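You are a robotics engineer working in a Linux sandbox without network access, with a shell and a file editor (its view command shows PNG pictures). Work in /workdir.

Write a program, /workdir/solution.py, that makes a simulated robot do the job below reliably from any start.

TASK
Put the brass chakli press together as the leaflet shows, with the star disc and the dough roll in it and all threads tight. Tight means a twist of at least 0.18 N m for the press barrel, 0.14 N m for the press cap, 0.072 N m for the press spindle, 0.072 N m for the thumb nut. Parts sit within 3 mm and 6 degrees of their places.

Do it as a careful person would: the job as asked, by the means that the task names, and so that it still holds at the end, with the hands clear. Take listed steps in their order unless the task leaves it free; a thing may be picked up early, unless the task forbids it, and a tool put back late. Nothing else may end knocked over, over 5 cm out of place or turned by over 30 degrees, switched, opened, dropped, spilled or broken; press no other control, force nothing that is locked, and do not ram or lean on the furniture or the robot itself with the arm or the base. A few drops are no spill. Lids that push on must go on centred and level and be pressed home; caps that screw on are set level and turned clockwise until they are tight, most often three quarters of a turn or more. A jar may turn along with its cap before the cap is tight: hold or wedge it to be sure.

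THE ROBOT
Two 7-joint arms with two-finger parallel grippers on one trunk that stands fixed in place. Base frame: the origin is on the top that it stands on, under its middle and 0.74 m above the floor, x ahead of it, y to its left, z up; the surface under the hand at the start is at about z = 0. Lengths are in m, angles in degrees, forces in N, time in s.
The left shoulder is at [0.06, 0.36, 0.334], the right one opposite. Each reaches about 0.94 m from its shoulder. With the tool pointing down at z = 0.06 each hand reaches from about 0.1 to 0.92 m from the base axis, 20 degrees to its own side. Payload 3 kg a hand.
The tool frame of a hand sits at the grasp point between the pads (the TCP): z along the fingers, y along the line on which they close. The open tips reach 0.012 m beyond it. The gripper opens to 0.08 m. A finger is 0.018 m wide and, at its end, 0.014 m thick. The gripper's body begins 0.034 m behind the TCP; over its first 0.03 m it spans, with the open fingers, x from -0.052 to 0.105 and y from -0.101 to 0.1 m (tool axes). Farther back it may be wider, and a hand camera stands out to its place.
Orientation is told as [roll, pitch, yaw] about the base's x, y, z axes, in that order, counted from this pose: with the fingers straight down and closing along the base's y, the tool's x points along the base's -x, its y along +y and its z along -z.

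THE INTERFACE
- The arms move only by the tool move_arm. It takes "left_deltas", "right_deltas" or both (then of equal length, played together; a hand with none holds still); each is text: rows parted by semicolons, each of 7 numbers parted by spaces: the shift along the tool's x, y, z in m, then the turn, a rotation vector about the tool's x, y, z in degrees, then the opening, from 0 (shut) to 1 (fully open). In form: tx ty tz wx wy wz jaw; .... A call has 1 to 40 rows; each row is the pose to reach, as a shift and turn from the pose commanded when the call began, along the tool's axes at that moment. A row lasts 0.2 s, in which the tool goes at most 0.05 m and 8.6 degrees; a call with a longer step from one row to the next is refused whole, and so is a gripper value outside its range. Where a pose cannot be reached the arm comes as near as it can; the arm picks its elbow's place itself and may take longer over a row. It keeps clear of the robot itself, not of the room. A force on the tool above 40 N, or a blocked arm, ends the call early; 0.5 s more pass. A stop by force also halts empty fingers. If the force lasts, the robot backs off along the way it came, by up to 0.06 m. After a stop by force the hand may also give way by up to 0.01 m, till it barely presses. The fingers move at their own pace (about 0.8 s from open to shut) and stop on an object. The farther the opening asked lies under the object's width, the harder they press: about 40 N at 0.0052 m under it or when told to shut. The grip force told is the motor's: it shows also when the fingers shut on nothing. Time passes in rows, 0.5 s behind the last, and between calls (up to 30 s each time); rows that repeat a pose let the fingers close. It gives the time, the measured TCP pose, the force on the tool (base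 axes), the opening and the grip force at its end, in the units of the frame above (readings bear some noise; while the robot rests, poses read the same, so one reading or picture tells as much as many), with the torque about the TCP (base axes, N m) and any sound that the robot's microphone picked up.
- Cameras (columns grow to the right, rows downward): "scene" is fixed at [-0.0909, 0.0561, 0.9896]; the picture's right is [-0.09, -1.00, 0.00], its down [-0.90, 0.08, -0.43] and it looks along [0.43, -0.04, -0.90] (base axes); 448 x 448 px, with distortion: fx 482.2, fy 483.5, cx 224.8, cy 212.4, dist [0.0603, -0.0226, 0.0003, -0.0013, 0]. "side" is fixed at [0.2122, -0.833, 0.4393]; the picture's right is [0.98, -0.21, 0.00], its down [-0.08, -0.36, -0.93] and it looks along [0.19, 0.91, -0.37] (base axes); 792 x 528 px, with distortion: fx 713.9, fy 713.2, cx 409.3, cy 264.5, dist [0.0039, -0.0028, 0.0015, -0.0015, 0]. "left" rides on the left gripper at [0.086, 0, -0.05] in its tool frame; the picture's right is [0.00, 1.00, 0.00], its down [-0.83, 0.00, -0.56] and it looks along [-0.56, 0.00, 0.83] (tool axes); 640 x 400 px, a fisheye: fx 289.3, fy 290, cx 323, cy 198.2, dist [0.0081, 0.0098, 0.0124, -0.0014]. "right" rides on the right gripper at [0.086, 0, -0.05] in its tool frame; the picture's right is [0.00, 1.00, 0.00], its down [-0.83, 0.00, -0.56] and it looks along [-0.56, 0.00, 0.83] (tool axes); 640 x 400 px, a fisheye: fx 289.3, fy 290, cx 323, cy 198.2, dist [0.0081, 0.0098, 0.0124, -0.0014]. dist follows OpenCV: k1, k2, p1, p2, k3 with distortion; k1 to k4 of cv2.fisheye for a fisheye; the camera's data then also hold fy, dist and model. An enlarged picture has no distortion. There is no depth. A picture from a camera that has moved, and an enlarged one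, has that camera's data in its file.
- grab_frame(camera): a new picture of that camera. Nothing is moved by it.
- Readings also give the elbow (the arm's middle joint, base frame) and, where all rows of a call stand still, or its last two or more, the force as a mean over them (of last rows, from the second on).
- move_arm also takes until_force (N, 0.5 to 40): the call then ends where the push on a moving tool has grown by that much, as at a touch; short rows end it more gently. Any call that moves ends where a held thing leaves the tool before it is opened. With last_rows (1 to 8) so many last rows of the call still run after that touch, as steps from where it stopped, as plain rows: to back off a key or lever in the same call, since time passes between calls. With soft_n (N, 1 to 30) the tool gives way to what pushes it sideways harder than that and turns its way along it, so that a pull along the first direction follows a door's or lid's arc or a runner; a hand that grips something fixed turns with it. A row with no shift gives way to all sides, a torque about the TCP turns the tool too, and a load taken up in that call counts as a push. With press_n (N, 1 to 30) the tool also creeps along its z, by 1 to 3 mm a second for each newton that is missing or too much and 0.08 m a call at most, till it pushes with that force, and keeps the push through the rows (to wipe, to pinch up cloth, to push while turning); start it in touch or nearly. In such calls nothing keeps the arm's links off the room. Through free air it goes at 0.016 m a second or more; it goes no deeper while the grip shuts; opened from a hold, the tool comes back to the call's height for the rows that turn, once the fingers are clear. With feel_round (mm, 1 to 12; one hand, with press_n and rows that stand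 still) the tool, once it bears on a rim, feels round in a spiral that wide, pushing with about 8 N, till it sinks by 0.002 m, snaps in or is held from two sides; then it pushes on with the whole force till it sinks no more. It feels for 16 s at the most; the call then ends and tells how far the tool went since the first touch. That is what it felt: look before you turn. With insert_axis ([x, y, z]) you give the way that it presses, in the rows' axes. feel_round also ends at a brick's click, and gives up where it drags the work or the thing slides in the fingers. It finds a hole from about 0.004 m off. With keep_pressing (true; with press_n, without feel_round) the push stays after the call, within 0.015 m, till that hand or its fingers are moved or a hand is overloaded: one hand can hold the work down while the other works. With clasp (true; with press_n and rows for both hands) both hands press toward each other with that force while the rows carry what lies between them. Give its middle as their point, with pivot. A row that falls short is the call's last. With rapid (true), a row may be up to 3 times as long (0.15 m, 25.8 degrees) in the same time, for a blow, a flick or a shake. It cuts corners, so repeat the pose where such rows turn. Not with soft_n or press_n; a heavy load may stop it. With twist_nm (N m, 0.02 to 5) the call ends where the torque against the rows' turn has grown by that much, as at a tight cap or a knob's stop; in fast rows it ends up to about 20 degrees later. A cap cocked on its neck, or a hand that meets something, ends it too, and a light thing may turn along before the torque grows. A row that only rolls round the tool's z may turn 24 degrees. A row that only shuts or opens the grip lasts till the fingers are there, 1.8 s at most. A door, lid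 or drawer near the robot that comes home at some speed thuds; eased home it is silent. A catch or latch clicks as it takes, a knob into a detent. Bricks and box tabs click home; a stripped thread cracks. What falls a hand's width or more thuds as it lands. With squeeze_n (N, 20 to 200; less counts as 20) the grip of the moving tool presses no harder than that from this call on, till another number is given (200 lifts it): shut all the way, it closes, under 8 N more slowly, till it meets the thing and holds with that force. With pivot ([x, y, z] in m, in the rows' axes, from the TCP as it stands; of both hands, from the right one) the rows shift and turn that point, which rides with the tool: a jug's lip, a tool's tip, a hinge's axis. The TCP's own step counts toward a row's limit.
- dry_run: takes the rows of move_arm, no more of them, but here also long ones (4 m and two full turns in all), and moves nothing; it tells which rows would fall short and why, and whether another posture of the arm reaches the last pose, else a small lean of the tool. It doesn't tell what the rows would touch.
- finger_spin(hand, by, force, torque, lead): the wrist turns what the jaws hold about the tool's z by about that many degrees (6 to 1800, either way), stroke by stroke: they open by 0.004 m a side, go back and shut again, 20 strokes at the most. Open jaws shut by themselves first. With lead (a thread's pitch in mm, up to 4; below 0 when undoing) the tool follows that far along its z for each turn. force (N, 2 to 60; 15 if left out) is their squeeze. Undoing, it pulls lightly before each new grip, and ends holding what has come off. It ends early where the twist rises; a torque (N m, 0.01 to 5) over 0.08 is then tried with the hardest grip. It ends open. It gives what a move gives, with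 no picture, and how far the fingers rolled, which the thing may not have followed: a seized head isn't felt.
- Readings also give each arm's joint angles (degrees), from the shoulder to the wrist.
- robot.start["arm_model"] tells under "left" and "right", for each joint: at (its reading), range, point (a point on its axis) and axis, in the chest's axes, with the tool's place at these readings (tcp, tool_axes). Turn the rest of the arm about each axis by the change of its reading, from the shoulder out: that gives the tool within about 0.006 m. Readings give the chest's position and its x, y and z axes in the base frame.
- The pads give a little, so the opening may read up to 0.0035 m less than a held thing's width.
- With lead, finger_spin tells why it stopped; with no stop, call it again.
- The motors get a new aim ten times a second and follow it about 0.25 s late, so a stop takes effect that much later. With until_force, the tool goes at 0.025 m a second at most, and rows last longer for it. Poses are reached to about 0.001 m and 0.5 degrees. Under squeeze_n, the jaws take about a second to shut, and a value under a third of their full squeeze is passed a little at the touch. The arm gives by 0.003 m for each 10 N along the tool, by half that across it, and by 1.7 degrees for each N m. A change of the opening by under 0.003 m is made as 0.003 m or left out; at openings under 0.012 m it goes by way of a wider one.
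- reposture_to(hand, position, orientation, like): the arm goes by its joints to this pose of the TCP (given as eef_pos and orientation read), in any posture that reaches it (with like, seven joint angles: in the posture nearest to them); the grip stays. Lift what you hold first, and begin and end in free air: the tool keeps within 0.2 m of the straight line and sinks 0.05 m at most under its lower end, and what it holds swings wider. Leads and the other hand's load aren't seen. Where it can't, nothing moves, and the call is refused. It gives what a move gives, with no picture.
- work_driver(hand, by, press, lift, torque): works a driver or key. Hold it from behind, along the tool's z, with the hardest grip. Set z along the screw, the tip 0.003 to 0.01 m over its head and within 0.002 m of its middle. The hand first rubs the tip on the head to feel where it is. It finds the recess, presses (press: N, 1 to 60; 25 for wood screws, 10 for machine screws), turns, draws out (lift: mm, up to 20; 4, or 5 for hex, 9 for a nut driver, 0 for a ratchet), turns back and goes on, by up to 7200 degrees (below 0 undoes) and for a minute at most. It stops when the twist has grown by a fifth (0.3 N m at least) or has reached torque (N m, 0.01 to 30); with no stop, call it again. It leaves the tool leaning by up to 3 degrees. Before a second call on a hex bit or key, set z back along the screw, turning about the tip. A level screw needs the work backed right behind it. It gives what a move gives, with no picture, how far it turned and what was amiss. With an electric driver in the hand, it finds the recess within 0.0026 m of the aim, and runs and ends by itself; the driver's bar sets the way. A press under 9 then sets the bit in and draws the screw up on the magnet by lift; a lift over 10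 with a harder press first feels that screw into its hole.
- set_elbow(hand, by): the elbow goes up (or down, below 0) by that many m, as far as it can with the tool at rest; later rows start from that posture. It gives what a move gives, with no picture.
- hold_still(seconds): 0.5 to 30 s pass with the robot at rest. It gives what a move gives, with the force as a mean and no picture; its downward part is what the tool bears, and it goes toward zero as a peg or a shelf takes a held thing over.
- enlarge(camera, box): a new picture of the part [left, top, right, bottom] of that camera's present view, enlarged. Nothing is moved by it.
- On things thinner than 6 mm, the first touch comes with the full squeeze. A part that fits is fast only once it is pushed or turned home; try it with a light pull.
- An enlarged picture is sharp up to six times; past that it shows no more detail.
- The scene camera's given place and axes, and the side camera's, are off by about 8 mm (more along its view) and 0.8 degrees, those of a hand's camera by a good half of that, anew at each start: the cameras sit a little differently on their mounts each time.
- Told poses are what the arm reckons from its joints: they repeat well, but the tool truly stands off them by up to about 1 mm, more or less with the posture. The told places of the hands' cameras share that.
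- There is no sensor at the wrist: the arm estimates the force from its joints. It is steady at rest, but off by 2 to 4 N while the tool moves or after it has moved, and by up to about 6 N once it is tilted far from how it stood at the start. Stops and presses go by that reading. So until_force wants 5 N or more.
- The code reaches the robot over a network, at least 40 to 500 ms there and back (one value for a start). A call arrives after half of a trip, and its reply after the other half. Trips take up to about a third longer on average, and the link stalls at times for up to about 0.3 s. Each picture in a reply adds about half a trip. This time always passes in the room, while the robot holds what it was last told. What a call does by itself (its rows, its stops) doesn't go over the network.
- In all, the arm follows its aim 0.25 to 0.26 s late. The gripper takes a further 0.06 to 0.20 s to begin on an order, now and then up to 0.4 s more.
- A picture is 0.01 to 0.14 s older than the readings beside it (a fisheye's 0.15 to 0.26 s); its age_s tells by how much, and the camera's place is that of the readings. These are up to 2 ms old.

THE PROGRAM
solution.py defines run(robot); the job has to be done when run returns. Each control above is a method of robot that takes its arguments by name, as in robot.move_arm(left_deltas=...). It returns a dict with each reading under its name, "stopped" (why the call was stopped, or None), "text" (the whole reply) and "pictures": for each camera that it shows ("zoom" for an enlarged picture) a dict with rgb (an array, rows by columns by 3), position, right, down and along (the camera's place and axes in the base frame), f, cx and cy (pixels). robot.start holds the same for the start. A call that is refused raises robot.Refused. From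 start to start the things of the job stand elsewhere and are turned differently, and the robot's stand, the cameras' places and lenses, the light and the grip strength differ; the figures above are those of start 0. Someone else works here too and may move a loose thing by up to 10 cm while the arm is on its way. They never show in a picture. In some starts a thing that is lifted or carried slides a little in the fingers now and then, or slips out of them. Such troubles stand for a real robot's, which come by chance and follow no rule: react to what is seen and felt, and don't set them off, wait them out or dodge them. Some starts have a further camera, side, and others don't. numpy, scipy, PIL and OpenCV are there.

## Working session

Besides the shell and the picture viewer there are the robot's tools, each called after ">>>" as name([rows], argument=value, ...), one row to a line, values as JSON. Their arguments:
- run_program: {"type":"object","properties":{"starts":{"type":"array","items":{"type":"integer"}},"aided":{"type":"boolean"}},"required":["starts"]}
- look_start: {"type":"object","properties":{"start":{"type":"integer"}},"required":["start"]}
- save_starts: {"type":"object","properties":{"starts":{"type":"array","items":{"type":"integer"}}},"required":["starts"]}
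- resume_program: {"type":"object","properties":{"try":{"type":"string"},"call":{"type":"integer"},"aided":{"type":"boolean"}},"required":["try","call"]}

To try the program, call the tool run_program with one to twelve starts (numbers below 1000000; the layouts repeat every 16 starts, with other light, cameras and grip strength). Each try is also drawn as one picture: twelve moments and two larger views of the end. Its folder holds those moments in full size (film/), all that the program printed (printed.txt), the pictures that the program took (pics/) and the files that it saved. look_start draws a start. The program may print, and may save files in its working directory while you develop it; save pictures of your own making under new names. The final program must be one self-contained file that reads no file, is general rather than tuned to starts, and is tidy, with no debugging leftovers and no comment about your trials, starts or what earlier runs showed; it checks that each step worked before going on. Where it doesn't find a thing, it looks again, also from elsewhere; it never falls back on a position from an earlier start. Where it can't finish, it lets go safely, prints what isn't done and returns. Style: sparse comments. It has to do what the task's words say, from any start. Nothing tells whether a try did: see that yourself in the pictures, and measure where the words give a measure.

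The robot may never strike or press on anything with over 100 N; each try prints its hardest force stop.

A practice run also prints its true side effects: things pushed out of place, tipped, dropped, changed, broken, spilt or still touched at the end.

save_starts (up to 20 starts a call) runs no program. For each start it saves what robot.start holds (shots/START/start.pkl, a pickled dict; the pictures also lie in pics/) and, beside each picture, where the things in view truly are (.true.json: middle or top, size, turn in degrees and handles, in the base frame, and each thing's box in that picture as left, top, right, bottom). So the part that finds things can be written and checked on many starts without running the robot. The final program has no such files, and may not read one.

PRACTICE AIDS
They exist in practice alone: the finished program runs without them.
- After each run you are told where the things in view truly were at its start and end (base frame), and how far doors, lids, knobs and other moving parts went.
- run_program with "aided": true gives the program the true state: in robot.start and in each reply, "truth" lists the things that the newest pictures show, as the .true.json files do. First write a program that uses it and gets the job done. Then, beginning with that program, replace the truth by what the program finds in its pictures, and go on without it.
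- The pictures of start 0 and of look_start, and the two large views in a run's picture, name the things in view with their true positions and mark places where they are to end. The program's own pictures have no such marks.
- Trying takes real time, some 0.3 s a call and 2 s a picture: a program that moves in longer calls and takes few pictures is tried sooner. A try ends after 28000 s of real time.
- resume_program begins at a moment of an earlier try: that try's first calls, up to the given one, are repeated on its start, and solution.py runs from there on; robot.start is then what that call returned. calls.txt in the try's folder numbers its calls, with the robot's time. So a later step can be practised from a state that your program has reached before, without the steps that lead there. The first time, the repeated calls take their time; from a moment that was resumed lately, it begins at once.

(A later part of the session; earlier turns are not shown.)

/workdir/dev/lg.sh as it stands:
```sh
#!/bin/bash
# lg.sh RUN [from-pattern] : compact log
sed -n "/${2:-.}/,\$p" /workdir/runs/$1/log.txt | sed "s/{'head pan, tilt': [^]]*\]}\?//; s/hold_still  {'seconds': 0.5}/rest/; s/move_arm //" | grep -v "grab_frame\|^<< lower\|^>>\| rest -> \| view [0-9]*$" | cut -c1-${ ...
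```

```bash
cd /workdir; dev/lg.sh 032_start9 "CHECKPOINT star" 260 | head -110
```

```text
CHECKPOINT star call 108 t 145.2
TRUTH ring [286, 37] t0 z[0, 14] | star disc [286, 36] t0 z[3, 5] | dough roll [212, 251] t0 z[8, 58] | piston [284, 273] t0 z[8, 41] | crank [306, -337] t88 z[-2, 21] | barrel [400, -101] t90 z[8, 58] | cap [232, -165] t0 z[8, 35] | spindle [360, -250] t0 z[8
<< plan_pick 1.1s barrel     foot [ 364.6 -127.6   32.1] lean 89.9 axis [0.797 0.604 0.001] head -142.8 q 0.92 | pick right cost 1.3 around 165 slant -55 open 66
<< likely_hand 1.1s 
   #109 1 rows to 0 0 0 0 0 0 1  -> r t147.4 p[0.2852, 0.0306, 0.0836] o[0.2, 0.2, -20.1] F[-0.9, -0.5, -2.5] Tz0.01 gap0.0796 g0 q[59, 13, 1, 147, 0, 20, 80]  
   #110 reposture_to   -> r t151.2 p[0.4004, -0.1004, 0.1269] o[0.0, -0.2, 79.7] F[0.2, 0.8, -2.0] Tz-0.05 gap0.0796 g0 q[30, 3, 7, 151, 0, 25, -42]  
   #113 reposture_to   -> r t155.7 p[0.4002, -0.1003, 0.127] o[0.0, 0.1, -20.0] F[0.6, 0.2, -1.9] Tz-0.03 gap0.0796 g0 q[34, 3, 3, 151, 0, 26, 57]  
<< inspect 0.3s barrel     foot [ 364.5 -127.5   33. ] lean 90.0 axis [ 0.797  0.603 -0.   ] head 37.1 q 0.90
<< plan_pick 1.1s barrel     foot [ 364.5 -127.5   33. ] lean 90.0 axis [ 0.797  0.603 -0.   ] head 37.1 q 0.90 | pick right cost 1.3 around 165 slant -55 open 66
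   #116 1 rows to 0 0 0 0 0 0 0.82  -> r t159.3 p[0.4003, -0.1003, 0.127] o[0.0, 0.1, -19.9] F[0.5, 0.2, -1.9] Tz-0.02 gap0.0656 g0 q[34, 3, 3, 151, 0, 26, 57]  
   #117 reposture_to   -> r t161.3 p[0.4403, -0.0572, 0.0724] o[-18.2, 33.9, 26.9] F[1.6, 0.9, -1.4] Tz0.18 gap0.0656 g0 q[37, 34, 6, 110, -13, 74, 18]  
      fit(pick_up) barrel     foot [ 364.4 -127.6   33.6] lean 90.2 axis [ 0.797  0.605 -0.004] head 37.5 q 0.67
      fit(pick_up) barrel     foot [ 364.4 -127.5   33.3] lean 90.1 axis [ 0.798  0.603 -0.002] head 84.2 q 0.81
   #120 9 rows to 0.0001 0.0002 0.0409 0.06 -0.04 0.08 0.82 {'until_force': 8.0} -> r t165.1 p[0.4265, -0.0786, 0.0401] o[-18.2, 33.8, 26.7] F[0.4, 0.9, -3.1] Tz0.02 gap0.0656 g0 q[36, 35, 5, 115, -14, 68, 18]  
   #121 3 rows to -0 0.0002 0.0057 0.11 -0.06 -0 0.82 {'until_force': 8.0} -> r t166.3 p[0.4239, -0.0812, 0.0359] o[-18.2, 33.8, 26.8] F[0.2, 2.2, -3.5] Tz0.13 gap0.0656 g0 q[36, 35, 5, 115, -14, 67, 19]  
   #122 3 rows to -0.0006 -0.0003 0.0032 0.06 -0.04 0.08 0.82 {'until_force': 8.0} -> r t167.6 p[0.4239, -0.0826, 0.0332] o[-18.5, 33.4, 26.6] F[0.4, 2.4, -3.0] Tz0.08 gap0.0656 g0 q[36, 35, 5, 116, -14, 66, 19]  
   #123 1 rows to 0 0 0 0 0 0 0  -> r t169.1 p[0.4239, -0.0826, 0.0331] o[-18.5, 33.4, 26.6] F[0.6, 2.4, -2.8] Tz0.08 gap0.0496 g25 q[36, 35, 5, 116, -14, 66, 19]  
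   #124 3 rows to 0.0066 -0.0032 -0.0095 0 0 0 0  -> r t170.3 p[0.4242, -0.0824, 0.0448] o[-18.5, 33.3, 26.6] F[0.8, 1.0, -6.0] Tz0.19 gap0.0496 g25 q[36, 34, 5, 116, -14, 68, 19]  
   #125 4 rows to 0.0318 -0.0154 -0.046 0 0 0 0  -> r t171.7 p[0.4241, -0.0829, 0.1032] o[-18.5, 33.2, 26.7] F[-0.8, 1.8, -5.1] Tz0.17 gap0.0496 g25 q[36, 26, 6, 118, -13, 73, 17]  
<< pick_up 0.1s 
   #126 reposture_to REFUSED reposture_to was refused: it found no way there; nothing moved
<< set_down TROUBLE reposture_to was refused: it found no way there; nothing moved
<< fetch TROUBLE reposture_to was refused: it found no way there; nothing moved
<< put_on TROUBLE reposture_to was refused: it found no way there; nothing moved
TRUTH ring [286, 37] t0 z[0, 14] | star disc [286, 36] t0 z[3, 5] | dough roll [212, 251] t0 z[8, 58] | piston [284, 273] t0 z[8, 41] | crank [306, -337] t88 z[-2, 21] | barrel [400, -101] t90 z[78, 128] | cap [232, -165] t0 z[8, 35] | spindle [360, -250] t0 z
   #127 5 rows to 0.0328 -0.0159 -0.0476 0 0 0 0  -> r t173.5 p[0.4243, -0.0828, 0.1629] o[-18.5, 33.3, 26.6] F[-0.1, -0.1, -5.4] Tz0.26 gap0.0496 g24 q[36, 20, 6, 117, -12, 80, 16]  
<< back_off 0.0s 
   #128 reposture_to   -> r t177.0 p[0.2618, -0.2867, 0.672] o[0.1, 0.1, 64.8] F[0.1, 1.0, -5.9] Tz-0.08 gap0.0496 g25 q[20, -45, 0, 105, 0, 120, -45]  
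   #129 reposture_to   -> l t178.8 p[0.3481, 0.1686, 0.3916] o[-14.0, 4.4, -63.8] F[-0.8, -0.8, 0.5] Tz-0.03 gap0.0800 g0 q[22, -31, 5, 138, 11, 85, -39]  
   #132 reposture_to   -> l t183.4 p[0.4155, 0.0513, 0.4056] o[0.1, 0.4, 179.7] F[-1.3, -0.5, -1.6] Tz-0.08 gap0.0800 g0 q[30, -16, 10, 125, 3, 70, -142]  
   #135 reposture_to   -> l t186.5 p[0.274, -0.0755, 0.3848] o[-11.9, 1.9, 117.1] F[-0.7, 0.0, 1.1] Tz0.02 gap0.0800 g0 q[50, -14, 16, 126, -9, 66, -173]  
<< survey 0.3s 
<< locate_press 0.2s ring       foot [285.9  38.4  -0.7] lean 0.0 axis [-0.  0.  1.] head -4.0 q 0.74
<< search_press 0.3s 
<< recover 0.5s 
   #138 reposture_to   -> l t192.0 p[0.261, 0.2862, 0.672] o[-0.1, 0.1, -64.9] F[0.6, -1.3, -0.3] Tz0.09 gap0.0800 g0 q[20, -45, 0, 105, 0, 120, -45]  
   #139 reposture_to   -> r t196.4 p[0.286, 0.0383, 0.1953] o[0.1, -55.5, -179.8] F[0.5, -0.2, -4.8] Tz0.14 gap0.0496 g25 q[26, 20, 20, 119, 31, 85, -148]  
   #142 reposture_to   -> r t201.4 p[0.286, 0.0382, 0.1958] o[51.1, 24.0, 72.1] F[0.4, 1.4, -4.8] Tz0.06 gap0.0496 g25 q[37, 19, 9, 119, 34, 87, -30]  
      fit(measure_load) barrel     foot [61.4 -0.1 42.8] lean 125.1 axis [-0.818  0.001 -0.576] head -25.3 q 0.64
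<< measure_load 0.1s barrel     foot [61.4 -0.1 42.8] lean 125.1 axis [-0.818  0.001 -0.576] head -25.3 q 0.64
<< locate_press 0.0s ring       foot [286.   37.8  -0.2] lean 0.0 axis [0. 0. 1.] head -2.3 q 0.80
<< aim 0.3s 
   #145 reposture_to   -> r t206.7 p[0.286, 0.0381, 0.195] o[-14.3, -54.3, -162.0] F[-0.5, -0.5, -2.5] Tz0.23 gap0.0496 g25 q[34, 20, 12, 119, 33, 87, -159]  
<< wind_for 0.0s 
   #146 18 rows to 0.0721 0.0132 0.0507 -14.44 -0.56 0.07 0 {'until_force': 8.0} -> r t210.9 p[0.2855, 0.0379, 0.1059] o[0.1, -54.6, -162.0] F[0.1, -0.8, -1.8] Tz0.20 gap0.0496 g25 q[40, 34, 11, 110, 20, 85, -158]  
   #147 4 rows to 0.0049 0.0002 0.0035 -0.04 -0.26 -0 0 {'until_force': 8.0} -> r t212.3 p[0.2857, 0.0378, 0.1003] o[0.2, -54.7, -161.8] F[-0.2, 0.4, -5.0] Tz0.15 gap0.0496 g25 q[40, 34, 11, 110, 20, 85, -158]  
   #148 3 rows to 0.0027 0.0001 0.0021 0.22 -0.16 0.11 0 {'until_force': 8.0} -> r t213.6 p[0.2856, 0.0374, 0.0965] o[-0.2, -55.2, -162.0] F[0.1, 0.2, -3.6] Tz0.19 gap0.0496 g25 q[39, 35, 11, 110, 21, 85, -158]  
      fit(come_down) ring       foot [285.2  37.    0.8] lean 0.0 axis [-0.  0.  1.] head -2.3 q 0.98
      fit(measure_load) barrel     foot [59.8 -0.6 44.2] lean 127.0 axis [-0.798  0.009 -0.602] head -24.4 q 0.77
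<< measure_load 0.0s barrel     foot [59.8 -0.6 44.2] lean 127.0 axis [-0.798  0.009 -0.602] head -24.4 q 0.77
   #151 2 rows to 0.0018 -0.0001 0.0014 -1.05 2.14 0.01 0 {'until_force': 6.0} -> r t216.0 p[0.2858, 0.0373, 0.0944] o[1.4, -53.2, -162.2] F[0.3, 1.1, -3.8] Tz0.15 gap0.0496 g25 q[40, 34, 11, 111, 19, 83, -158]  
   #152 3 rows to 0.0022 -0.0005 0.0022 0.39 0.24 -0.12 0 {'until_force': 6.0} -> r t217.2 p[0.2846, 0.0376, 0.0915] o[0.6, -52.9, -162.1] F[0.2, -0.1, -4.2] Tz0.21 gap0.0496 g25 q[40, 34, 11, 111, 20, 82, -158]  
<< come_down 0.1s 
   #153 1 rows to 0.0027 0 0.0018 -0.25 -0.06 -0 0 {'until_force': 6.0} -> r t218.4 p[0.2845, 0.0375, 0.0887] o[0.5, -52.9, -161.7] F[0.2, 0.3, -1.3] Tz0.11 gap0.0496 g26 q[40, 35, 11, 111, 20, 82, -158] STOP in row 1 (right hand): the force on the tool change
      fit(measure_load) barrel     foot [59.2 -0.8 44.7] lean 127.5 axis [-0.793  0.013 -0.609] head -24.2 q 0.80
<< measure_load 0.0s barrel     foot [59.2 -0.8 44.7] lean 127.5 axis [-0.793  0.013 -0.609] head -24.2 q 0.80
   #156 3 rows to 0 0 0 0 0 0 0 {'press_n': 8, 'feel_round': 3} -> r t223.0 p[0.2725, 0.034, 0.0851] o[3.3, -52.6, -164.1] F[-1.0, -0.3, -0.1] Tz0.24 gap0.0496 g25 q[41, 34, 11, 113, 19, 81, -157] STOP in row 3 (right hand): it sank and bears again, or is held
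<< set_on 0.1s 
   #157 32 rows to 0.0127 0.0131 -0.0159 -95.33 4.2 -72.76 0 {'press_n': 20, 'soft_n': 2} -> r t227.4 p[0.2589, 0.0714, 0.084] o[24.1, -66.0, 48.8] F[0.5, -2.7, 0.3] Tz-0.02 gap0.0492 g24 q[31, 21, 26, 152, 164, 57, -176]  {'right hand out of reach, approached
   #158 1 rows to 0 0 0 0 0 0 0.77  -> r t229.5 p[0.2587, 0.0713, 0.0839] o[24.2, -65.8, 48.7] F[0.0, -2.4, -3.6] Tz0.01 gap0.0612 g1 q[31, 21, 26, 152, 164, 57, -176]  
   #159 1 rows to 0 0 -0.009 0 0 0 0.77  -> r t230.3 p[0.2569, 0.0641, 0.0849] o[24.2, -65.8, 48.7] F[-1.1, -0.1, -4.2] Tz-0.06 gap0.0612 g0 q[31, 20, 26, 154, 163, 57, -176]  
<< start_thread 0.0s barrel     foot [254.6  93.1  13.2] lean 17.7 axis [ 0.053 -0.299  0.953] head -95.9 q 0.80
   #160 1 rows to 0 0 0 0 0 10.8 0.77  -> r t231.2 p[0.2576, 0.0641, 0.085] o[42.3, -59.7, 28.5] F[0.1, 0.3, -2.4] Tz-0.08 gap0.0612 g1 q[29, 20, 28, 154, 163, 57, -165]  
   #161 11 rows to -0.0116 -0.0322 -0.0191 38.34 56.86 22 0.77  -> r t232.0 p[0.2576, 0.0629, 0.0857] o[40.6, -58.5, 29.2] F[-3.2, -1.2, -3.5] Tz-0.18 gap0.0616 g1 q[17, 22, 38, 153, 164, 54, -170]  {'right hand out of reach, approached as far as the arm can':
   #162 1 rows to 0 0 0 0 0 0 0  -> r t233.6 p[0.258, 0.0631, 0.0861] o[40.4, -58.9, 29.3] F[-1.6, -0.6, -0.1] Tz-0.14 gap0.0492 g24 q[18, 22, 38, 153, 164, 54, -170]  
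   #163 14 rows to 0 0 0 -0 -0 -120 0 {'press_n': 20, 'soft_n': 2} -> r t235.2 p[0.2625, 0.077, 0.0849] o[63.2, -27.2, -2.5] F[0.7, -1.7, -3.2] Tz-0.16 gap0.0484 g22 q[10, 27, 45, 150, 164, 50, -136]  {'right hand out of reach, approached as far as the arm can
   #164 1 rows to 0 0 0 0 0 0 0.76  -> r t236.3 p[0.2627, 0.0769, 0.0847] o[63.7, -27.3, -2.8] F[1.5, -0.5, -1.9] Tz0.03 gap0.0606 g0 q[5, 30, 48, 150, 164, 50, -140]  
   #165 1 rows to 0 0 -0.009 0 0 0 0.76  -> r t237.2 p[0.26, 0.0682, 0.0874] o[63.0, -27.2, -2.5] F[-2.1, -0.3, -3.9] Tz-0.04 gap0.0606 g0 q[-3, 32, 54, 151, 164, 48, -144]  
   #166 1 rows to 0 0 0 0 0 -20.8 0.76  -> r t238.1 p[0.2601, 0.0682, 0.088] o[55.3, -45.6, 10.6] F[0.6, 0.7, -3.0] Tz-0.09 gap0.0604 g0 q[-1, 31, 53, 151, 164, 49, -164]  
   #167 11 rows to -0.0006 0.0006 0.0096 52.26 41.93 21.97 0.76  -> r t238.9 p[0.2601, 0.0683, 0.0879] o[55.5, -45.4, 10.3] F[-0.3, 0.0, -3.4] Tz-0.09 gap0.0604 g0 q[-1, 31, 53, 151, 164, 49, -164]  {'right hand out of reach, approached as far as the arm can':
   #168 1 rows to 0 0 0 0 0 0 0  -> r t240.5 p[0.2597, 0.0687, 0.0882] o[55.9, -45.1, 10.1] F[-0.8, 0.5, -2.2] Tz-0.03 gap0.0472 g24 q[-1, 31, 53, 151, 163, 49, -163]  
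   #169 14 rows to 0 0 0 -0 -0 -120 0 {'press_n': 20, 'soft_n': 2} -> r t242.4 p[0.2649, 0.081, 0.0851] o[65.8, -18.4, -7.6] F[1.4, 1.1, -3.2] Tz0.00 gap0.0000 g18 q[-7, 40, 57, 148, 164, 47, -142] STOP in row 5 (right hand): the held thing left the tool; cmd 
<< screw TROUBLE the right hand was stopped: stopped in row 5 (right hand): the held thing left the tool; the commanded pose is now the measured one
<< put_on TROUBLE the right hand was stopped: stopped in row 5 (right hand): the held thing left the tool; the commanded pose is now the measured one
TRUTH ring [261, 190] t93 z[-1, 76] | star disc [261, 190] t93 z[2, 69] | dough roll [212, 251] t0 z[8, 58] | piston [284, 273] t0 z[8, 41] | crank [306, -337] t88 z[-2, 21] | barrel [301, 166] t93 z[0, 70] | cap [232, -165] t0 z[8, 35] | spindle [360, -250] t
   #170 1 rows to 0 0 0 0 0 0 0.15  -> r t243.6 p[0.2648, 0.081, 0.085] o[65.8, -18.4, -7.6] F[1.3, 1.1, -3.0] Tz0.01 gap0.0120 g0 q[-7, 40, 57, 148, 164, 47, -142]  
   #171 1 rows to 0 0 -0.009 0 0 0 0.15  -> r t244.4 p[0.2628, 0.0734, 0.0885] o[65.8, -18.4, -7.6] F[0.6, -0.6, -2.2] Tz0.03 gap0.0120 g0 q[-8, 38, 58, 150, 164, 47, -141]  
   #172 4 rows to 0 0 -0.06 0 0 0 0.15  -> r t245.9 p[0.248, 0.0201, 0.1108] o[65.7, -18.3, -7.6] F[1.3, -0.5, -2.4] Tz0.00 gap0.0120 g0 q[-22, 29, 68, 160, 160, 48, -134]  
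<< back_off 0.0s 
<< examine TROUBLE no clear way for the right arm
<< go_on_with TROUBLE no clear way for the right arm
<< recover TROUBLE no clear way for the right arm
TRUTH ring [263, 195] t93 z[-4, 77] | star disc [264, 194] t93 z[4, 66] | dough roll [212, 251] t0 z[8, 58] | piston [284, 273] t0 z[8, 41] | crank [306, -337] t88 z[-2, 21] | barrel [303, 170] t93 z[-2, 71] | cap [232, -165] t0 z[8, 35] | spindle [360, -250] 
   #173 1 rows to 0 0 0 0 0 0 0.3  -> r t247.2 p[0.2479, 0.0199, 0.1109] o[65.8, -18.4, -7.6] F[1.7, -0.7, -2.6] Tz0.01 gap0.0240 g0 q[-22, 29, 68, 160, 160, 48, -134]  
   #174 4 rows to 0 -0 -0.06 0 0 0 0.3  -> r t248.6 p[0.2327, -0.0331, 0.1352] o[65.7, -18.4, -7.6] F[-0.1, 0.5, -1.3] Tz-0.09 gap0.0240 g0 q[-50, 25, 91, 170, 156, 46, -131]  
<< back_off 0.0s 
   #175 reposture_to   -> r t253.1 p[0.3378, -0.381, 0.3745] o[15.4, -2.2, 63.4] F[0.6, 1.7, -3.9] Tz-0.06 gap0.0240 g0 q[-4, -42, -4, 148, 5, 88, -72]  
   #178 reposture_to   -> r t256.5 p[0.4218, -0.1759, 0.3856] o[14.0, 3.5, 153.0] F[1.3, 0.9, -4.6] Tz0.10 gap0.0240 g0 q[19, -21, 12, 131, -7, 79, -122]  
   #181 reposture_to   -> r t263.8 p[0.3328, -0.1131, 0.3712] o[-12.3, 3.6, -63.0] F[-1.7, 0.4, -1.6] Tz-0.03 gap0.0240 g0 q[20, -28, 17, 137, 13, 81, 93]  
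<< survey 0.3s 
   #184 reposture_to   -> r t269.2 p[0.2613, -0.2865, 0.6724] o[0.1, 0.1, 65.1] F[1.3, 1.3, -3.8] Tz0.12 gap0.0240 g0 q[20, -45, 0, 105, 0, 120, -45]  
   #185 reposture_to   -> l t271.2 p[0.3591, 0.3504, 0.3218] o[-24.2, 10.2, -37.7] F[-2.0, -0.6, 1.4] Tz-0.16 gap0.0800 g0 q[3, -29, -8, 147, 8, 85, -41]  
   #188 reposture_to   -> l t275.3 p[0.4136, 0.1752, 0.3708] o[-14.1, 3.7, -153.1] F[0.2, -0.5, 1.6] Tz0.03 gap0.0800 g0 q[22, -22, 10, 134, -7, 78, -120]  
   #191 reposture_to   -> l t279.1 p[0.2814, 0.0792, 0.4084] o[-11.8, 0.9, 117.6] F[-0.2, -0.5, -0.5] Tz-0.00 gap0.0800 g0 q[51, -38, 6, 144, -8, 72, -185]  
<< survey 0.3s 
<< locate_press TROUBLE the press is not where it was
<< search_press TROUBLE the press is not where it was
<< recover TROUBLE the press is not where it was
TRUTH ring [263, 195] t93 z[-4, 77] | star disc [264, 194] t93 z[4, 66] | dough roll [212, 251] t0 z[8, 58] | piston [284, 273] t0 z[8, 41] | crank [306, -337] t88 z[-2, 21] | barrel [303, 170] t93 z[-2, 71] | cap [232, -165] t0 z[8, 35] | spindle [360, -250] 
   #194 1 rows to 0 0 0 0 0 0 0.45  -> r t282.0 p[0.2613, -0.2864, 0.6722] o[0.1, 0.1, 65.0] F[2.0, 1.6, -3.0] Tz0.13 gap0.0360 g0 q[20, -45, 0, 105, 0, 120, -45]  
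<< back_off 0.0s 
   #195 reposture_to   -> l t286.1 p[0.2612, 0.2868, 0.6722] o[0.3, 0.0, -65.0] F[0.0, -2.1, -0.3] Tz-0.07 gap0.0800 g0 q[20, -45, 0, 105, 0, 120, -45]  
   #196 reposture_to   -> r t288.3 p[0.3215, -0.3339, 0.3743] o[10.9, 2.4, 62.1] F[0.5, 0.9, 0.2] Tz-0.03 gap0.0360 g0 q[7, -48, -3, 152, 2, 86, -57]  
   #199 reposture_to   -> r t292.1 p[0.401, -0.1872, 0.3834] o[11.5, 5.1, 152.9] F[-0.5, -1.2, -1.7] Tz0.02 gap0.0360 g0 q[22, -27, 9, 137, -7, 77, -121]  
   #202 reposture_to   -> r t295.8 p[0.279, -0.0594, 0.3808] o[13.5, -2.7, -117.6] F[1.0, 0.4, -2.2] Tz0.06 gap0.0360 g0 q[47, -33, 11, 143, -8, 71, -183]  
<< survey 0.3s 
   #205 reposture_to   -> r t301.2 p[0.2609, -0.2871, 0.6719] o[-0.2, 0.0, 64.9] F[0.9, 1.1, -3.8] Tz-0.09 gap0.0360 g0 q[20, -45, 0, 105, 0, 120, -45]  
   #206 reposture_to   -> l t303.1 p[0.3696, 0.3524, 0.4216] o[-16.1, 5.1, -65.3] F[-1.2, -1.1, 0.5] Tz-0.06 gap0.0800 g0 q[6, -34, -4, 136, 0, 95, -62]  
   #209 reposture_to   -> l t306.8 p[0.4647, 0.1733, 0.3856] o[-16.7, -1.1, -153.0] F[-2.6, -0.6, 1.5] Tz-0.08 gap0.0800 g0 q[20, -11, 8, 121, -7, 84, -124]  
   #212 reposture_to   -> l t313.6 p[0.3365, 0.0877, 0.3676] o[20.2, 9.2, 35.7] F[-1.8, -0.7, -0.2] Tz0.05 gap0.0800 g0 q[24, -16, 17, 128, 8, 90, 72]  
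```

```bash
cd /workdir; dev/lg.sh 032_start1 "CHECKPOINT cap" 230 | head -95 | cut -c1-230
```

```text
CHECKPOINT cap call 533 t 833.3
TRUTH ring [297, 136] t0 z[0, 14] | star disc [297, 134] t0 z[3, 5] | dough roll [298, 136] t0 z[5, 55] | piston [297, 136] t0 z[55, 88] | crank [227, -101] t0 z[8, 51] | barrel [297, 136] t0 z[5, 95] | cap [297, 136] t0 z[85, 112
<< plan_pick 0.1s spindle    foot [ 360.4 -149.6    6.7] lean 0.4 axis [-0.007  0.     1.   ] head 0.0 q 0.67 | pick right cost 1.4 around 75 slant 0 open 34
<< likely_hand 0.1s 
   #534 1 rows to 0 0 0 0 0 0 1  -> r t834.6 p[0.2963, 0.1352, 0.1823] o[-0.2, 0.0, 19.9] F[-1.0, 0.0, -1.9] Tz0.02 gap0.0797 g0 q[61, 12, 4, 127, -1, 41, 46]  
   #535 reposture_to   -> r t836.7 p[0.3601, -0.1499, 0.1791] o[-0.1, -0.1, 40.2] F[-1.4, 0.4, -2.4] Tz0.00 gap0.0797 g0 q[30, -15, 5, 162, 2, 34, -7]  
   #538 reposture_to   -> r t841.1 p[0.3599, -0.1497, 0.179] o[0.1, -0.1, -59.9] F[0.9, -0.5, -1.0] Tz0.09 gap0.0797 g0 q[15, -16, 22, 162, 11, 34, 88]  
<< inspect 0.2s spindle    foot [ 359.9 -150.     8. ] lean 0.2 axis [0.001 0.003 1.   ] head -0.0 q 0.67
<< plan_pick 0.1s spindle    foot [ 359.9 -150.     8. ] lean 0.2 axis [0.001 0.003 1.   ] head -0.0 q 0.67 | pick right cost 1.3 around 75 slant 0 open 34
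   #541 1 rows to 0 0 0 0 0 0 0.42  -> r t843.9 p[0.3599, -0.1498, 0.1789] o[0.1, -0.1, -59.9] F[0.9, -0.6, -0.9] Tz0.07 gap0.0344 g0 q[15, -16, 22, 162, 10, 34, 88]  
   #542 reposture_to   -> r t847.8 p[0.3595, -0.1491, 0.1368] o[-0.1, 0.2, 74.8] F[-1.4, -0.5, -2.0] Tz0.14 gap0.0344 g0 q[27, -7, 8, 162, 2, 25, -41]  
      fit(pick_up) spindle    foot [ 359.7 -149.5    7.8] lean 0.1 axis [ 0.001 -0.001  1.   ] head -0.0 q 0.73
      fit(pick_up) spindle    foot [ 359.8 -150.     8. ] lean 0.2 axis [0.001 0.003 1.   ] head -0.1 q 0.68
   #545 9 rows to 0.0002 -0.0004 0.0404 -0.1 0 -0.01 0.42 {'until_force': 8.0} -> r t851.5 p[0.3601, -0.1502, 0.0968] o[-0.1, 0.2, 74.9] F[-0.4, 0.7, -0.8] Tz0.03 gap0.0344 g0 q[26, 1, 8, 162, -2, 17, -39]  
   #546 4 rows to -0.0003 0.0003 0.0068 -0.1 0 -0.01 0.42 {'until_force': 8.0} -> r t852.9 p[0.3601, -0.15, 0.0895] o[-0.1, 0.2, 74.8] F[-1.2, 1.2, -0.3] Tz0.05 gap0.0344 g0 q[26, 3, 8, 162, -2, 15, -38]  
   #547 2 rows to -0.0002 0.0003 0.0025 -0.09 0 -0.11 0.42 {'until_force': 8.0} -> r t853.9 p[0.3594, -0.1493, 0.0875] o[-0.1, 0.2, 74.9] F[-0.5, 0.7, -0.5] Tz-0.06 gap0.0344 g0 q[26, 3, 8, 162, -3, 15, -38]  
   #548 1 rows to 0 0 0 0 0 0 0  -> r t855.1 p[0.3594, -0.1492, 0.0874] o[0.3, 0.5, 75.4] F[-1.1, 0.6, -0.5] Tz0.03 gap0.0167 g44 q[26, 3, 8, 162, -2, 16, -39]  
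   #549 2 rows to 0.0001 0.0001 -0.012 0 0 0 0  -> r t856.0 p[0.3597, -0.1491, 0.1001] o[0.3, 0.5, 75.4] F[-0.7, 0.6, -1.4] Tz0.07 gap0.0170 g42 q[26, 1, 9, 162, -1, 18, -40]  
   #550 4 rows to 0.0005 0.0003 -0.058 0 0 0 0  -> r t857.4 p[0.3591, -0.1498, 0.1571] o[0.3, 0.5, 75.4] F[-1.8, -0.1, -3.7] Tz0.06 gap0.0164 g43 q[27, -11, 9, 162, 3, 30, -42]  
<< pick_up 0.1s 
<< fetch 0.6s 
   #551 reposture_to   -> r t859.5 p[0.2956, 0.136, 0.2522] o[0.4, 0.4, 120.0] F[-1.6, -0.2, -0.7] Tz0.10 gap0.0164 g43 q[42, 6, 24, 124, -3, 51, -53]  
   #554 reposture_to REFUSED the spindle slipped out of the hand
<< aim TROUBLE the spindle slipped out of the hand
<< put_on TROUBLE the spindle slipped out of the hand
TRUTH ring [297, 136] t0 z[0, 14] | star disc [297, 134] t0 z[3, 5] | dough roll [298, 136] t0 z[5, 55] | piston [297, 136] t0 z[55, 88] | crank [227, -101] t0 z[8, 51] | barrel [297, 136] t0 z[5, 95] | cap [297, 136] t0 z[85, 112
   #555 1 rows to 0 0 0 0 0 0 0.24  -> r t865.4 p[0.2956, 0.1357, 0.2515] o[-0.4, 0.0, 0.2] F[-0.4, 1.3, -0.2] Tz0.13 gap0.0192 g0 q[47, 6, 18, 124, -3, 51, 66]  
   #556 4 rows to -0 0 -0.06 0 0 0 0.24  -> r t866.7 p[0.2957, 0.1363, 0.312] o[-0.4, 0.0, 0.1] F[-1.8, -0.4, -1.9] Tz0.23 gap0.0192 g0 q[46, 2, 19, 120, -1, 59, 65]  
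<< back_off 0.0s 
   #557 reposture_to   -> r t869.4 p[0.2956, 0.136, 0.2602] o[0.0, 0.2, 80.1] F[-1.7, -0.1, -1.4] Tz0.09 gap0.0192 g0 q[43, 5, 22, 124, -2, 52, -14]  
   #560 reposture_to   -> r t873.8 p[0.2959, 0.1358, 0.2604] o[-0.1, -0.1, -20.1] F[-1.7, 0.6, -1.1] Tz0.01 gap0.0192 g0 q[47, 5, 18, 124, -2, 52, 86]  
<< examine 0.4s spindle    foot [296.2 135.9 108.2] lean 0.0 axis [-0.  0.  1.] head -1.5 q 0.75
   #563 1 rows to 0 0 0 0 0 0 0.38  -> r t876.3 p[0.2959, 0.1357, 0.2603] o[-0.1, -0.1, -20.0] F[-1.7, 0.7, -1.2] Tz0.03 gap0.0304 g0 q[47, 5, 18, 124, -2, 52, 86]  
   #564 reposture_to   -> r t880.1 p[0.4207, 0.135, 0.4202] o[0.0, -0.1, 92.6] F[-0.7, 1.7, -0.9] Tz-0.05 gap0.0304 g0 q[35, 10, 20, 94, -3, 77, -36]  
   #565 reposture_to   -> r t883.8 p[0.2955, 0.1354, 0.261] o[0.1, 0.1, -134.0] F[-1.8, 0.5, -0.4] Tz-0.03 gap0.0304 g0 q[44, 5, 21, 124, -2, 52, -160]  
<< wind_for 0.2s 
   #566 13 rows to 0.0007 0.0001 0.0648 0.1 -0.1 -0 0.38 {'until_force': 8.0} -> r t887.0 p[0.2969, 0.1356, 0.1953] o[0.1, 0.1, -134.1] F[0.1, 1.0, 0.8] Tz0.09 gap0.0304 g0 q[48, 11, 17, 126, -5, 43, -158]  
   #567 3 rows to -0.0002 -0.0004 0.0051 0.1 -0.1 -0.1 0.38 {'until_force': 8.0} -> r t888.2 p[0.2964, 0.1359, 0.1904] o[-0.1, -0.3, -134.1] F[-0.7, 0.3, 0.9] Tz0.18 gap0.0304 g0 q[48, 12, 17, 126, -5, 42, -158]  
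   #568 3 rows to -0.0001 -0.0001 0.0032 -0.1 0.3 -0.1 0.38 {'until_force': 8.0} -> r t889.4 p[0.296, 0.1354, 0.1879] o[0.1, 0.1, -133.6] F[-1.4, -0.1, 0.6] Tz0.08 gap0.0304 g0 q[48, 12, 17, 127, -5, 42, -158]  
   #569 1 rows to 0 0 0 0 0 -6.9 0.38  -> r t890.2 p[0.2956, 0.1356, 0.188] o[0.1, 0.1, -126.6] F[-1.1, 1.3, -0.1] Tz0.07 gap0.0304 g0 q[47, 12, 18, 127, -6, 42, -165]  
   #570 1 rows to 0.0006 0.0003 0.0008 0.1 -0.1 -0 0.38  -> r t891.0 p[0.2968, 0.1359, 0.1865] o[0.1, 0.1, -126.8] F[-0.5, 1.7, -0.7] Tz-0.02 gap0.0304 g0 q[47, 12, 18, 127, -6, 42, -165]  
   #571 1 rows to 0 0 0 0 0 0 0  -> r t892.1 p[0.2968, 0.1359, 0.1865] o[0.2, 0.1, -126.8] F[-0.9, 2.0, -0.3] Tz-0.04 gap0.0170 g43 q[47, 12, 18, 127, -6, 42, -165]  
   #572 14 rows to 0 0 0 -0 -0 -120 0 {'press_n': 8, 'soft_n': 2} -> r t896.0 p[0.2962, 0.1349, 0.1832] o[0.3, 0.0, -6.8] F[-1.8, 3.5, 8.2] Tz0.14 gap0.0170 g43 q[68, 12, -3, 127, 1, 40, 70]  
   #573 1 rows to 0 0 0 0 0 0 0.36  -> r t897.6 p[0.2964, 0.1348, 0.1832] o[0.3, 0.0, -6.9] F[-1.0, 1.7, -0.8] Tz0.08 gap0.0288 g0 q[68, 12, -3, 127, 1, 41, 71]  
   #574 1 rows to 0 0 -0.0042 0 0 0 0.36  -> r t898.4 p[0.2957, 0.1338, 0.1833] o[0.3, 0.0, -6.9] F[-1.5, 2.0, -1.0] Tz0.09 gap0.0288 g0 q[68, 12, -3, 128, 1, 40, 71]  
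   #575 11 rows to 0 0 0 0 0 124.4 0.36  -> r t901.2 p[0.295, 0.1344, 0.1831] o[0.0, 0.1, -130.6] F[-0.6, 0.5, -2.4] Tz0.08 gap0.0288 g0 q[42, 13, 23, 127, -8, 41, -159]  
   #576 1 rows to 0.0012 0.0006 -0.0001 -0 -0.1 0 0.36  -> r t902.0 p[0.2967, 0.1349, 0.1828] o[-0.1, 0.1, -131.1] F[-1.3, 0.5, -1.2] Tz0.01 gap0.0288 g0 q[42, 13, 23, 127, -8, 41, -159]  
   #577 1 rows to 0 0 0 0 0 0 0  -> r t903.0 p[0.2965, 0.1351, 0.1827] o[0.0, 0.1, -131.1] F[-1.6, 1.1, -0.7] Tz0.01 gap0.0170 g43 q[42, 13, 23, 127, -8, 41, -159]  
   #578 14 rows to 0 0 0 -0 -0 -120 0 {'press_n': 8, 'soft_n': 2} -> r t906.9 p[0.2973, 0.1351, 0.1791] o[0.1, 0.1, -11.0] F[-1.2, 0.8, 8.1] Tz-0.02 gap0.0167 g43 q[64, 12, 0, 127, 0, 40, 75]  
   #579 1 rows to 0 0 0 0 0 0 0.36  -> r t908.3 p[0.2974, 0.135, 0.179] o[0.1, 0.1, -11.0] F[-0.8, -0.3, 0.0] Tz-0.07 gap0.0288 g0 q[64, 12, 0, 127, 0, 40, 75]  
   #580 1 rows to 0 0 -0.0042 0 0 0 0.36  -> r t909.1 p[0.2963, 0.1348, 0.1792] o[0.1, 0.1, -11.0] F[-0.2, -0.6, -0.3] Tz-0.02 gap0.0288 g0 q[64, 12, 0, 127, 0, 40, 75]  
   #581 11 rows to 0 0 0 0 0 119.6 0.36  -> r t912.0 p[0.2956, 0.1344, 0.179] o[-0.1, -0.1, -130.5] F[-0.3, 0.3, -1.5] Tz0.08 gap0.0288 g0 q[36, 14, 28, 127, -10, 41, -158]  
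   #582 1 rows to 0.0016 0.0008 -0.0001 -0.1 0.1 -0 0.36  -> r t912.8 p[0.2978, 0.1353, 0.1789] o[-0.1, -0.1, -131.0] F[-0.6, 0.4, -1.2] Tz0.06 gap0.0288 g0 q[36, 14, 28, 127, -10, 41, -158]  
   #583 1 rows to 0 0 0 0 0 0 0  -> r t913.8 p[0.2976, 0.1354, 0.1789] o[0.0, -0.1, -131.0] F[-1.4, 1.0, -1.0] Tz0.03 gap0.0167 g43 q[36, 14, 28, 127, -10, 41, -158]  
   #584 14 rows to 0 0 0 -0 -0 -120 0 {'press_n': 8, 'soft_n': 2} -> r t917.7 p[0.2966, 0.1356, 0.1754] o[0.5, -0.4, -10.9] F[-2.1, -0.8, 6.5] Tz0.10 gap0.0167 g42 q[62, 13, 3, 128, -1, 39, 76]  
   #585 1 rows to 0 0 0 0 0 0 0.36  -> r t919.1 p[0.2967, 0.1354, 0.1753] o[0.5, -0.3, -10.8] F[-1.1, -1.4, -0.4] Tz0.08 gap0.0288 g0 q[62, 13, 3, 128, -1, 39, 76]  
   #586 1 rows to 0 0 -0.0042 0 0 0 0.36  -> r t919.9 p[0.296, 0.1342, 0.1754] o[0.6, -0.3, -10.8] F[-1.3, -0.9, -0.8] Tz0.11 gap0.0288 g0 q[62, 13, 3, 128, -1, 39, 76]  
   #587 11 rows to 0 0 0 0 0 118.8 0.36  -> r t922.6 p[0.2965, 0.1345, 0.1751] o[-0.1, 0.6, -129.4] F[-0.8, -0.2, -0.5] Tz0.03 gap0.0288 g0 q[32, 15, 33, 128, -13, 40, -157]  
   #588 1 rows to 0.0009 -0.0006 -0.0003 -0.1 -0.6 0 0.36  -> r t923.5 p[0.2963, 0.1359, 0.175] o[0.0, -0.1, -129.7] F[-0.6, 0.1, 0.2] Tz0.19 gap0.0288 g0 q[32, 16, 33, 127, -13, 41, -157]  
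   #589 1 rows to 0 0 0 0 0 0 0  -> r t924.6 p[0.2964, 0.1359, 0.176] o[-0.1, -0.1, -129.7] F[0.5, -0.3, 1.8] Tz0.18 gap0.0167 g43 q[32, 15, 33, 127, -12, 41, -157]  
   #590 14 rows to 0 0 0 -0 -0 -120 0 {'press_n': 8, 'soft_n': 2} -> r t928.5 p[0.2971, 0.1363, 0.1727] o[-0.3, 0.5, -9.5] F[-0.6, -2.9, 6.7] Tz0.02 gap0.0167 g43 q[59, 14, 5, 127, -1, 40, 75]  
   #591 1 rows to 0 0 0 0 0 0 0.36  -> r t929.9 p[0.2969, 0.136, 0.1726] o[-0.2, 0.5, -9.6] F[-1.1, -0.3, -2.3] Tz0.05 gap0.0288 g0 q[59, 14, 5, 127, -1, 40, 75]  
   #592 1 rows to 0 0 -0.0042 0 0 0 0.36  -> r t930.7 p[0.2969, 0.136, 0.1726] o[-0.2, 0.5, -9.6] F[-1.1, -0.4, -2.1] Tz0.05 gap0.0288 g0 q[59, 14, 5, 127, -1, 40, 75]  
   #593 11 rows to 0 0 0 0 0 120.1 0.36  -> r t933.5 p[0.2962, 0.1355, 0.1731] o[-0.1, -0.4, -129.3] F[-1.3, 0.1, -0.9] Tz0.13 gap0.0288 g0 q[29, 16, 36, 127, -14, 41, -156]  
   #594 1 rows to 0.0012 0.0002 0.0004 -0.1 0.4 -0 0.36  -> r t934.3 p[0.2972, 0.136, 0.1731] o[-0.1, -0.4, -129.8] F[-0.8, 0.1, -0.5] Tz0.07 gap0.0288 g0 q[29, 17, 36, 126, -14, 41, -156]  
   #595 1 rows to 0 0 0 0 0 0 0  -> r t935.3 p[0.297, 0.1361, 0.1731] o[0.0, -0.4, -129.8] F[-1.3, 0.7, -0.7] Tz0.08 gap0.0167 g43 q[29, 17, 36, 126, -14, 41, -156]  
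   #596 14 rows to 0 0 0 -0 -0 -120 0 {'press_n': 8, 'soft_n': 2} -> r t939.1 p[0.2966, 0.136, 0.1697] o[0.0, -0.4, -9.7] F[-1.4, -0.8, 7.4] Tz-0.03 gap0.0167 g43 q[58, 14, 6, 127, -3, 39, 76]  
   #597 1 rows to 0 0 0 0 0 0 0.36  -> r t940.5 p[0.2966, 0.1359, 0.1696] o[0.1, -0.4, -9.7] F[-0.7, 0.0, -0.5] Tz-0.01 gap0.0288 g0 q[58, 14, 6, 127, -3, 39, 76]  
   #598 1 rows to 0 0 -0.0042 0 0 0 0.36  -> r t941.4 p[0.2966, 0.1359, 0.1697] o[0.1, -0.4, -9.7] F[-0.7, -0.1, -0.3] Tz-0.02 gap0.0288 g0 q[58, 14, 6, 127, -3, 39, 76]  
   #599 11 rows to 0 0 0 0 0 118.7 0.36  -> r t944.1 p[0.2957, 0.1353, 0.1698] o[0.0, 0.4, -128.0] F[-0.6, 0.0, -0.9] Tz0.19 gap0.0288 g0 q[26, 17, 39, 127, -17, 40, -156]  
   #600 1 rows to 0.0011 0.0003 0.0001 0 -0.4 -0 0.36  -> r t944.9 p[0.2976, 0.1358, 0.1697] o[0.1, -0.4, -128.4] F[-1.6, -0.6, -0.5] Tz0.27 gap0.0288 g0 q[26, 18, 39, 126, -17, 41, -156]  
   #601 1 rows to 0 0 0 0 0 0 0  -> r t946.1 p[0.2975, 0.1359, 0.1697] o[0.2, -0.3, -128.4] F[-2.2, -0.1, -0.6] Tz0.28 gap0.0167 g43 q[26, 18, 39, 126, -17, 41, -155]  
   #602 14 rows to 0 0 0 -0 -0 -120 0 {'press_n': 8, 'soft_n': 2} -> r t950.1 p[0.2971, 0.1362, 0.1662] o[0.1, -0.1, -8.5] F[-3.4, 0.3, 8.4] Tz0.05 gap0.0167 g43 q[57, 14, 8, 127, -3, 39, 75]  
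   #603 1 rows to 0 0 0 0 0 0 0.36  -> r t951.5 p[0.297, 0.136, 0.1661] o[0.1, -0.1, -8.5] F[-0.6, 0.5, -1.0] Tz0.03 gap0.0288 g0 q[57, 14, 8, 127, -3, 39, 75]  
   #604 1 rows to 0 0 -0.0042 0 0 0 0.36  -> r t952.3 p[0.297, 0.136, 0.1662] o[0.1, -0.1, -8.5] F[-0.5, 0.6, -1.0] Tz0.03 gap0.0288 g0 q[57, 14, 8, 127, -3, 39, 75]  
   #605 11 rows to 0 0 0 0 0 119.9 0.36  -> r t955.1 p[0.2973, 0.1359, 0.1666] o[0.2, 0.2, -127.7] F[0.2, 0.2, 0.3] Tz0.07 gap0.0288 g0 q[24, 18, 40, 127, -19, 40, -155]  
   #606 1 rows to 0.0001 -0.0003 -0.0004 0.2 -0.2 -0 0.36  -> r t955.9 p[0.2967, 0.1359, 0.1667] o[-0.1, -0.2, -128.1] F[-0.2, 0.2, 0.0] Tz0.06 gap0.0288 g0 q[24, 18, 41, 126, -18, 41, -155]  
   #607 1 rows to 0 0 0 0 0 0 0  -> r t957.1 p[0.2967, 0.1359, 0.1666] o[-0.1, -0.3, -128.1] F[-0.2, 0.0, -0.3] Tz0.06 gap0.0167 g43 q[24, 18, 41, 126, -18, 41, -155]  
   #608 4 rows to 0 0 0 0 0 30 0 {'press_n': 22, 'soft_n': 2} -> r t958.5 p[0.297, 0.1364, 0.1659] o[0.0, -0.1, -158.1] F[-3.7, -4.3, 19.7] Tz0.02 gap0.0167 g43 q[29, 18, 36, 127, -16, 40, -126]  
   #609 4 rows to 0 0 0 0 0 30 0 {'press_n': 22, 'soft_n': 2} -> r t959.8 p[0.2968, 0.1363, 0.1653] o[-0.1, -0.1, 171.6] F[-1.9, 0.2, 18.5] Tz0.17 gap0.0167 g43 q[33, 17, 31, 127, -13, 40, -98]  
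   #610 4 rows to 0 0 0 0 0 30 0 {'press_n': 22, 'soft_n': 2} -> r t961.2 p[0.2965, 0.1362, 0.1648] o[-0.2, 0.1, 141.8] F[-1.5, -0.3, 19.8] Tz0.08 gap0.0167 g43 q[38, 16, 27, 127, -12, 39, -69]  
   #611 4 rows to 0 0 0 0 0 30 0 {'press_n': 22, 'soft_n': 2} -> r t962.6 p[0.2969, 0.1361, 0.1639] o[-0.1, -0.2, 111.7] F[-0.4, 0.5, 19.5] Tz0.10 gap0.0167 g43 q[42, 16, 23, 127, -9, 39, -41]  
   #612 4 rows to 0 0 0 0 0 30 0 {'press_n': 22, 'soft_n': 2} -> r t964.0 p[0.2969, 0.1362, 0.1628] o[0.0, -0.1, 81.7] F[-2.7, -1.0, 24.1] Tz0.05 gap0.0170 g44 q[46, 15, 19, 127, -8, 38, -12]  
   #613 4 rows to 0 0 0 0 0 30 0 {'press_n': 22, 'soft_n': 2} -> r t965.4 p[0.2971, 0.1363, 0.1621] o[0.1, -0.2, 51.5] F[-2.2, -0.6, 20.3] Tz0.02 gap0.0170 g42 q[50, 15, 15, 127, -6, 38, 17]  
   #614 4 rows to 0 0 0 0 0 30 0 {'press_n': 22, 'soft_n': 2} -> r t966.8 p[0.2971, 0.1362, 0.1617] o[0.0, 0.0, 21.9] F[0.4, 2.0, 16.9] Tz0.12 gap0.0170 g43 q[54, 15, 11, 127, -4, 38, 46]  
   #615 4 rows to 0 0 0 0 0 30 0 {'press_n': 22, 'soft_n': 2} -> r t968.2 p[0.2973, 0.1368, 0.1616] o[-0.1, 0.0, -7.9] F[-2.5, -4.9, 30.8] Tz-0.06 gap0.0170 g43 q[58, 15, 7, 127, -3, 38, 74]  
<< tighten 0.0s 
   #616 1 rows to 0 0 0 0 0 0 0.36  -> r t969.6 p[0.2971, 0.1366, 0.161] o[-0.2, 0.1, -8.0] F[-1.0, 0.7, -0.9] Tz0.05 gap0.0288 g0 q[58, 15, 7, 127, -3, 39, 74]  
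   #617 1 rows to 0 0 -0.0098 0 0 0 0.36  -> r t970.4 p[0.296, 0.134, 0.1599] o[-0.4, 0.5, -8.5] F[-0.3, 1.1, -1.0] Tz0.05 gap0.0288 g0 q[57, 15, 7, 127, -2, 39, 74]  
   #618 11 rows to 0 0 0 0 0 120.6 0.36  -> r t973.2 p[0.2959, 0.1338, 0.1604] o[0.1, -0.3, -128.5] F[1.4, 0.4, 0.8] Tz0.01 gap0.0288 g0 q[24, 19, 41, 127, -20, 40, -154]  
   #619 1 rows to 0.0032 -0.0008 -0.0066 0.1 0.3 0 0.36  -> r t974.0 p[0.2975, 0.137, 0.1666] o[0.0, -0.3, -129.0] F[1.4, 0.6, -0.7] Tz0.14 gap0.0288 g0 q[24, 19, 41, 126, -19, 41, -154]  
   #620 1 rows to 0 0 0 0 0 0 0  -> r t975.2 p[0.2969, 0.1367, 0.1666] o[0.0, -0.3, -129.0] F[2.9, 1.6, -0.1] Tz0.23 gap0.0167 g43 q[23, 19, 41, 126, -19, 41, -153]  
   #621 4 rows to 0 0 0 0 0 30 0 {'press_n': 22, 'soft_n': 2} -> r t976.7 p[0.2974, 0.1378, 0.1619] o[-0.2, 0.4, -158.8] F[0.1, -3.3, 22.6] Tz-0.15 gap0.0170 g43 q[28, 18, 36, 127, -17, 39, -125]  
   #622 4 rows to 0 0 0 0 0 30 0 {'press_n': 22, 'soft_n': 2} -> r t978.1 p[0.2972, 0.138, 0.1616] o[0.1, 0.0, 171.5] F[-0.4, -0.5, 13.7] Tz-0.04 gap0.0170 g44 q[33, 18, 32, 126, -14, 40, -97]  
   #623 4 rows to 0 0 0 0 0 30 0 {'press_n': 22, 'soft_n': 2} -> r t979.6 p[0.2954, 0.1358, 0.1634] o[0.4, -0.2, 171.6] F[-2.6, -3.2, 7.7] Tz0.00 gap0.0170 g43 q[33, 17, 32, 127, -14, 40, -97] STOP in row 3 (right hand): the force
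```

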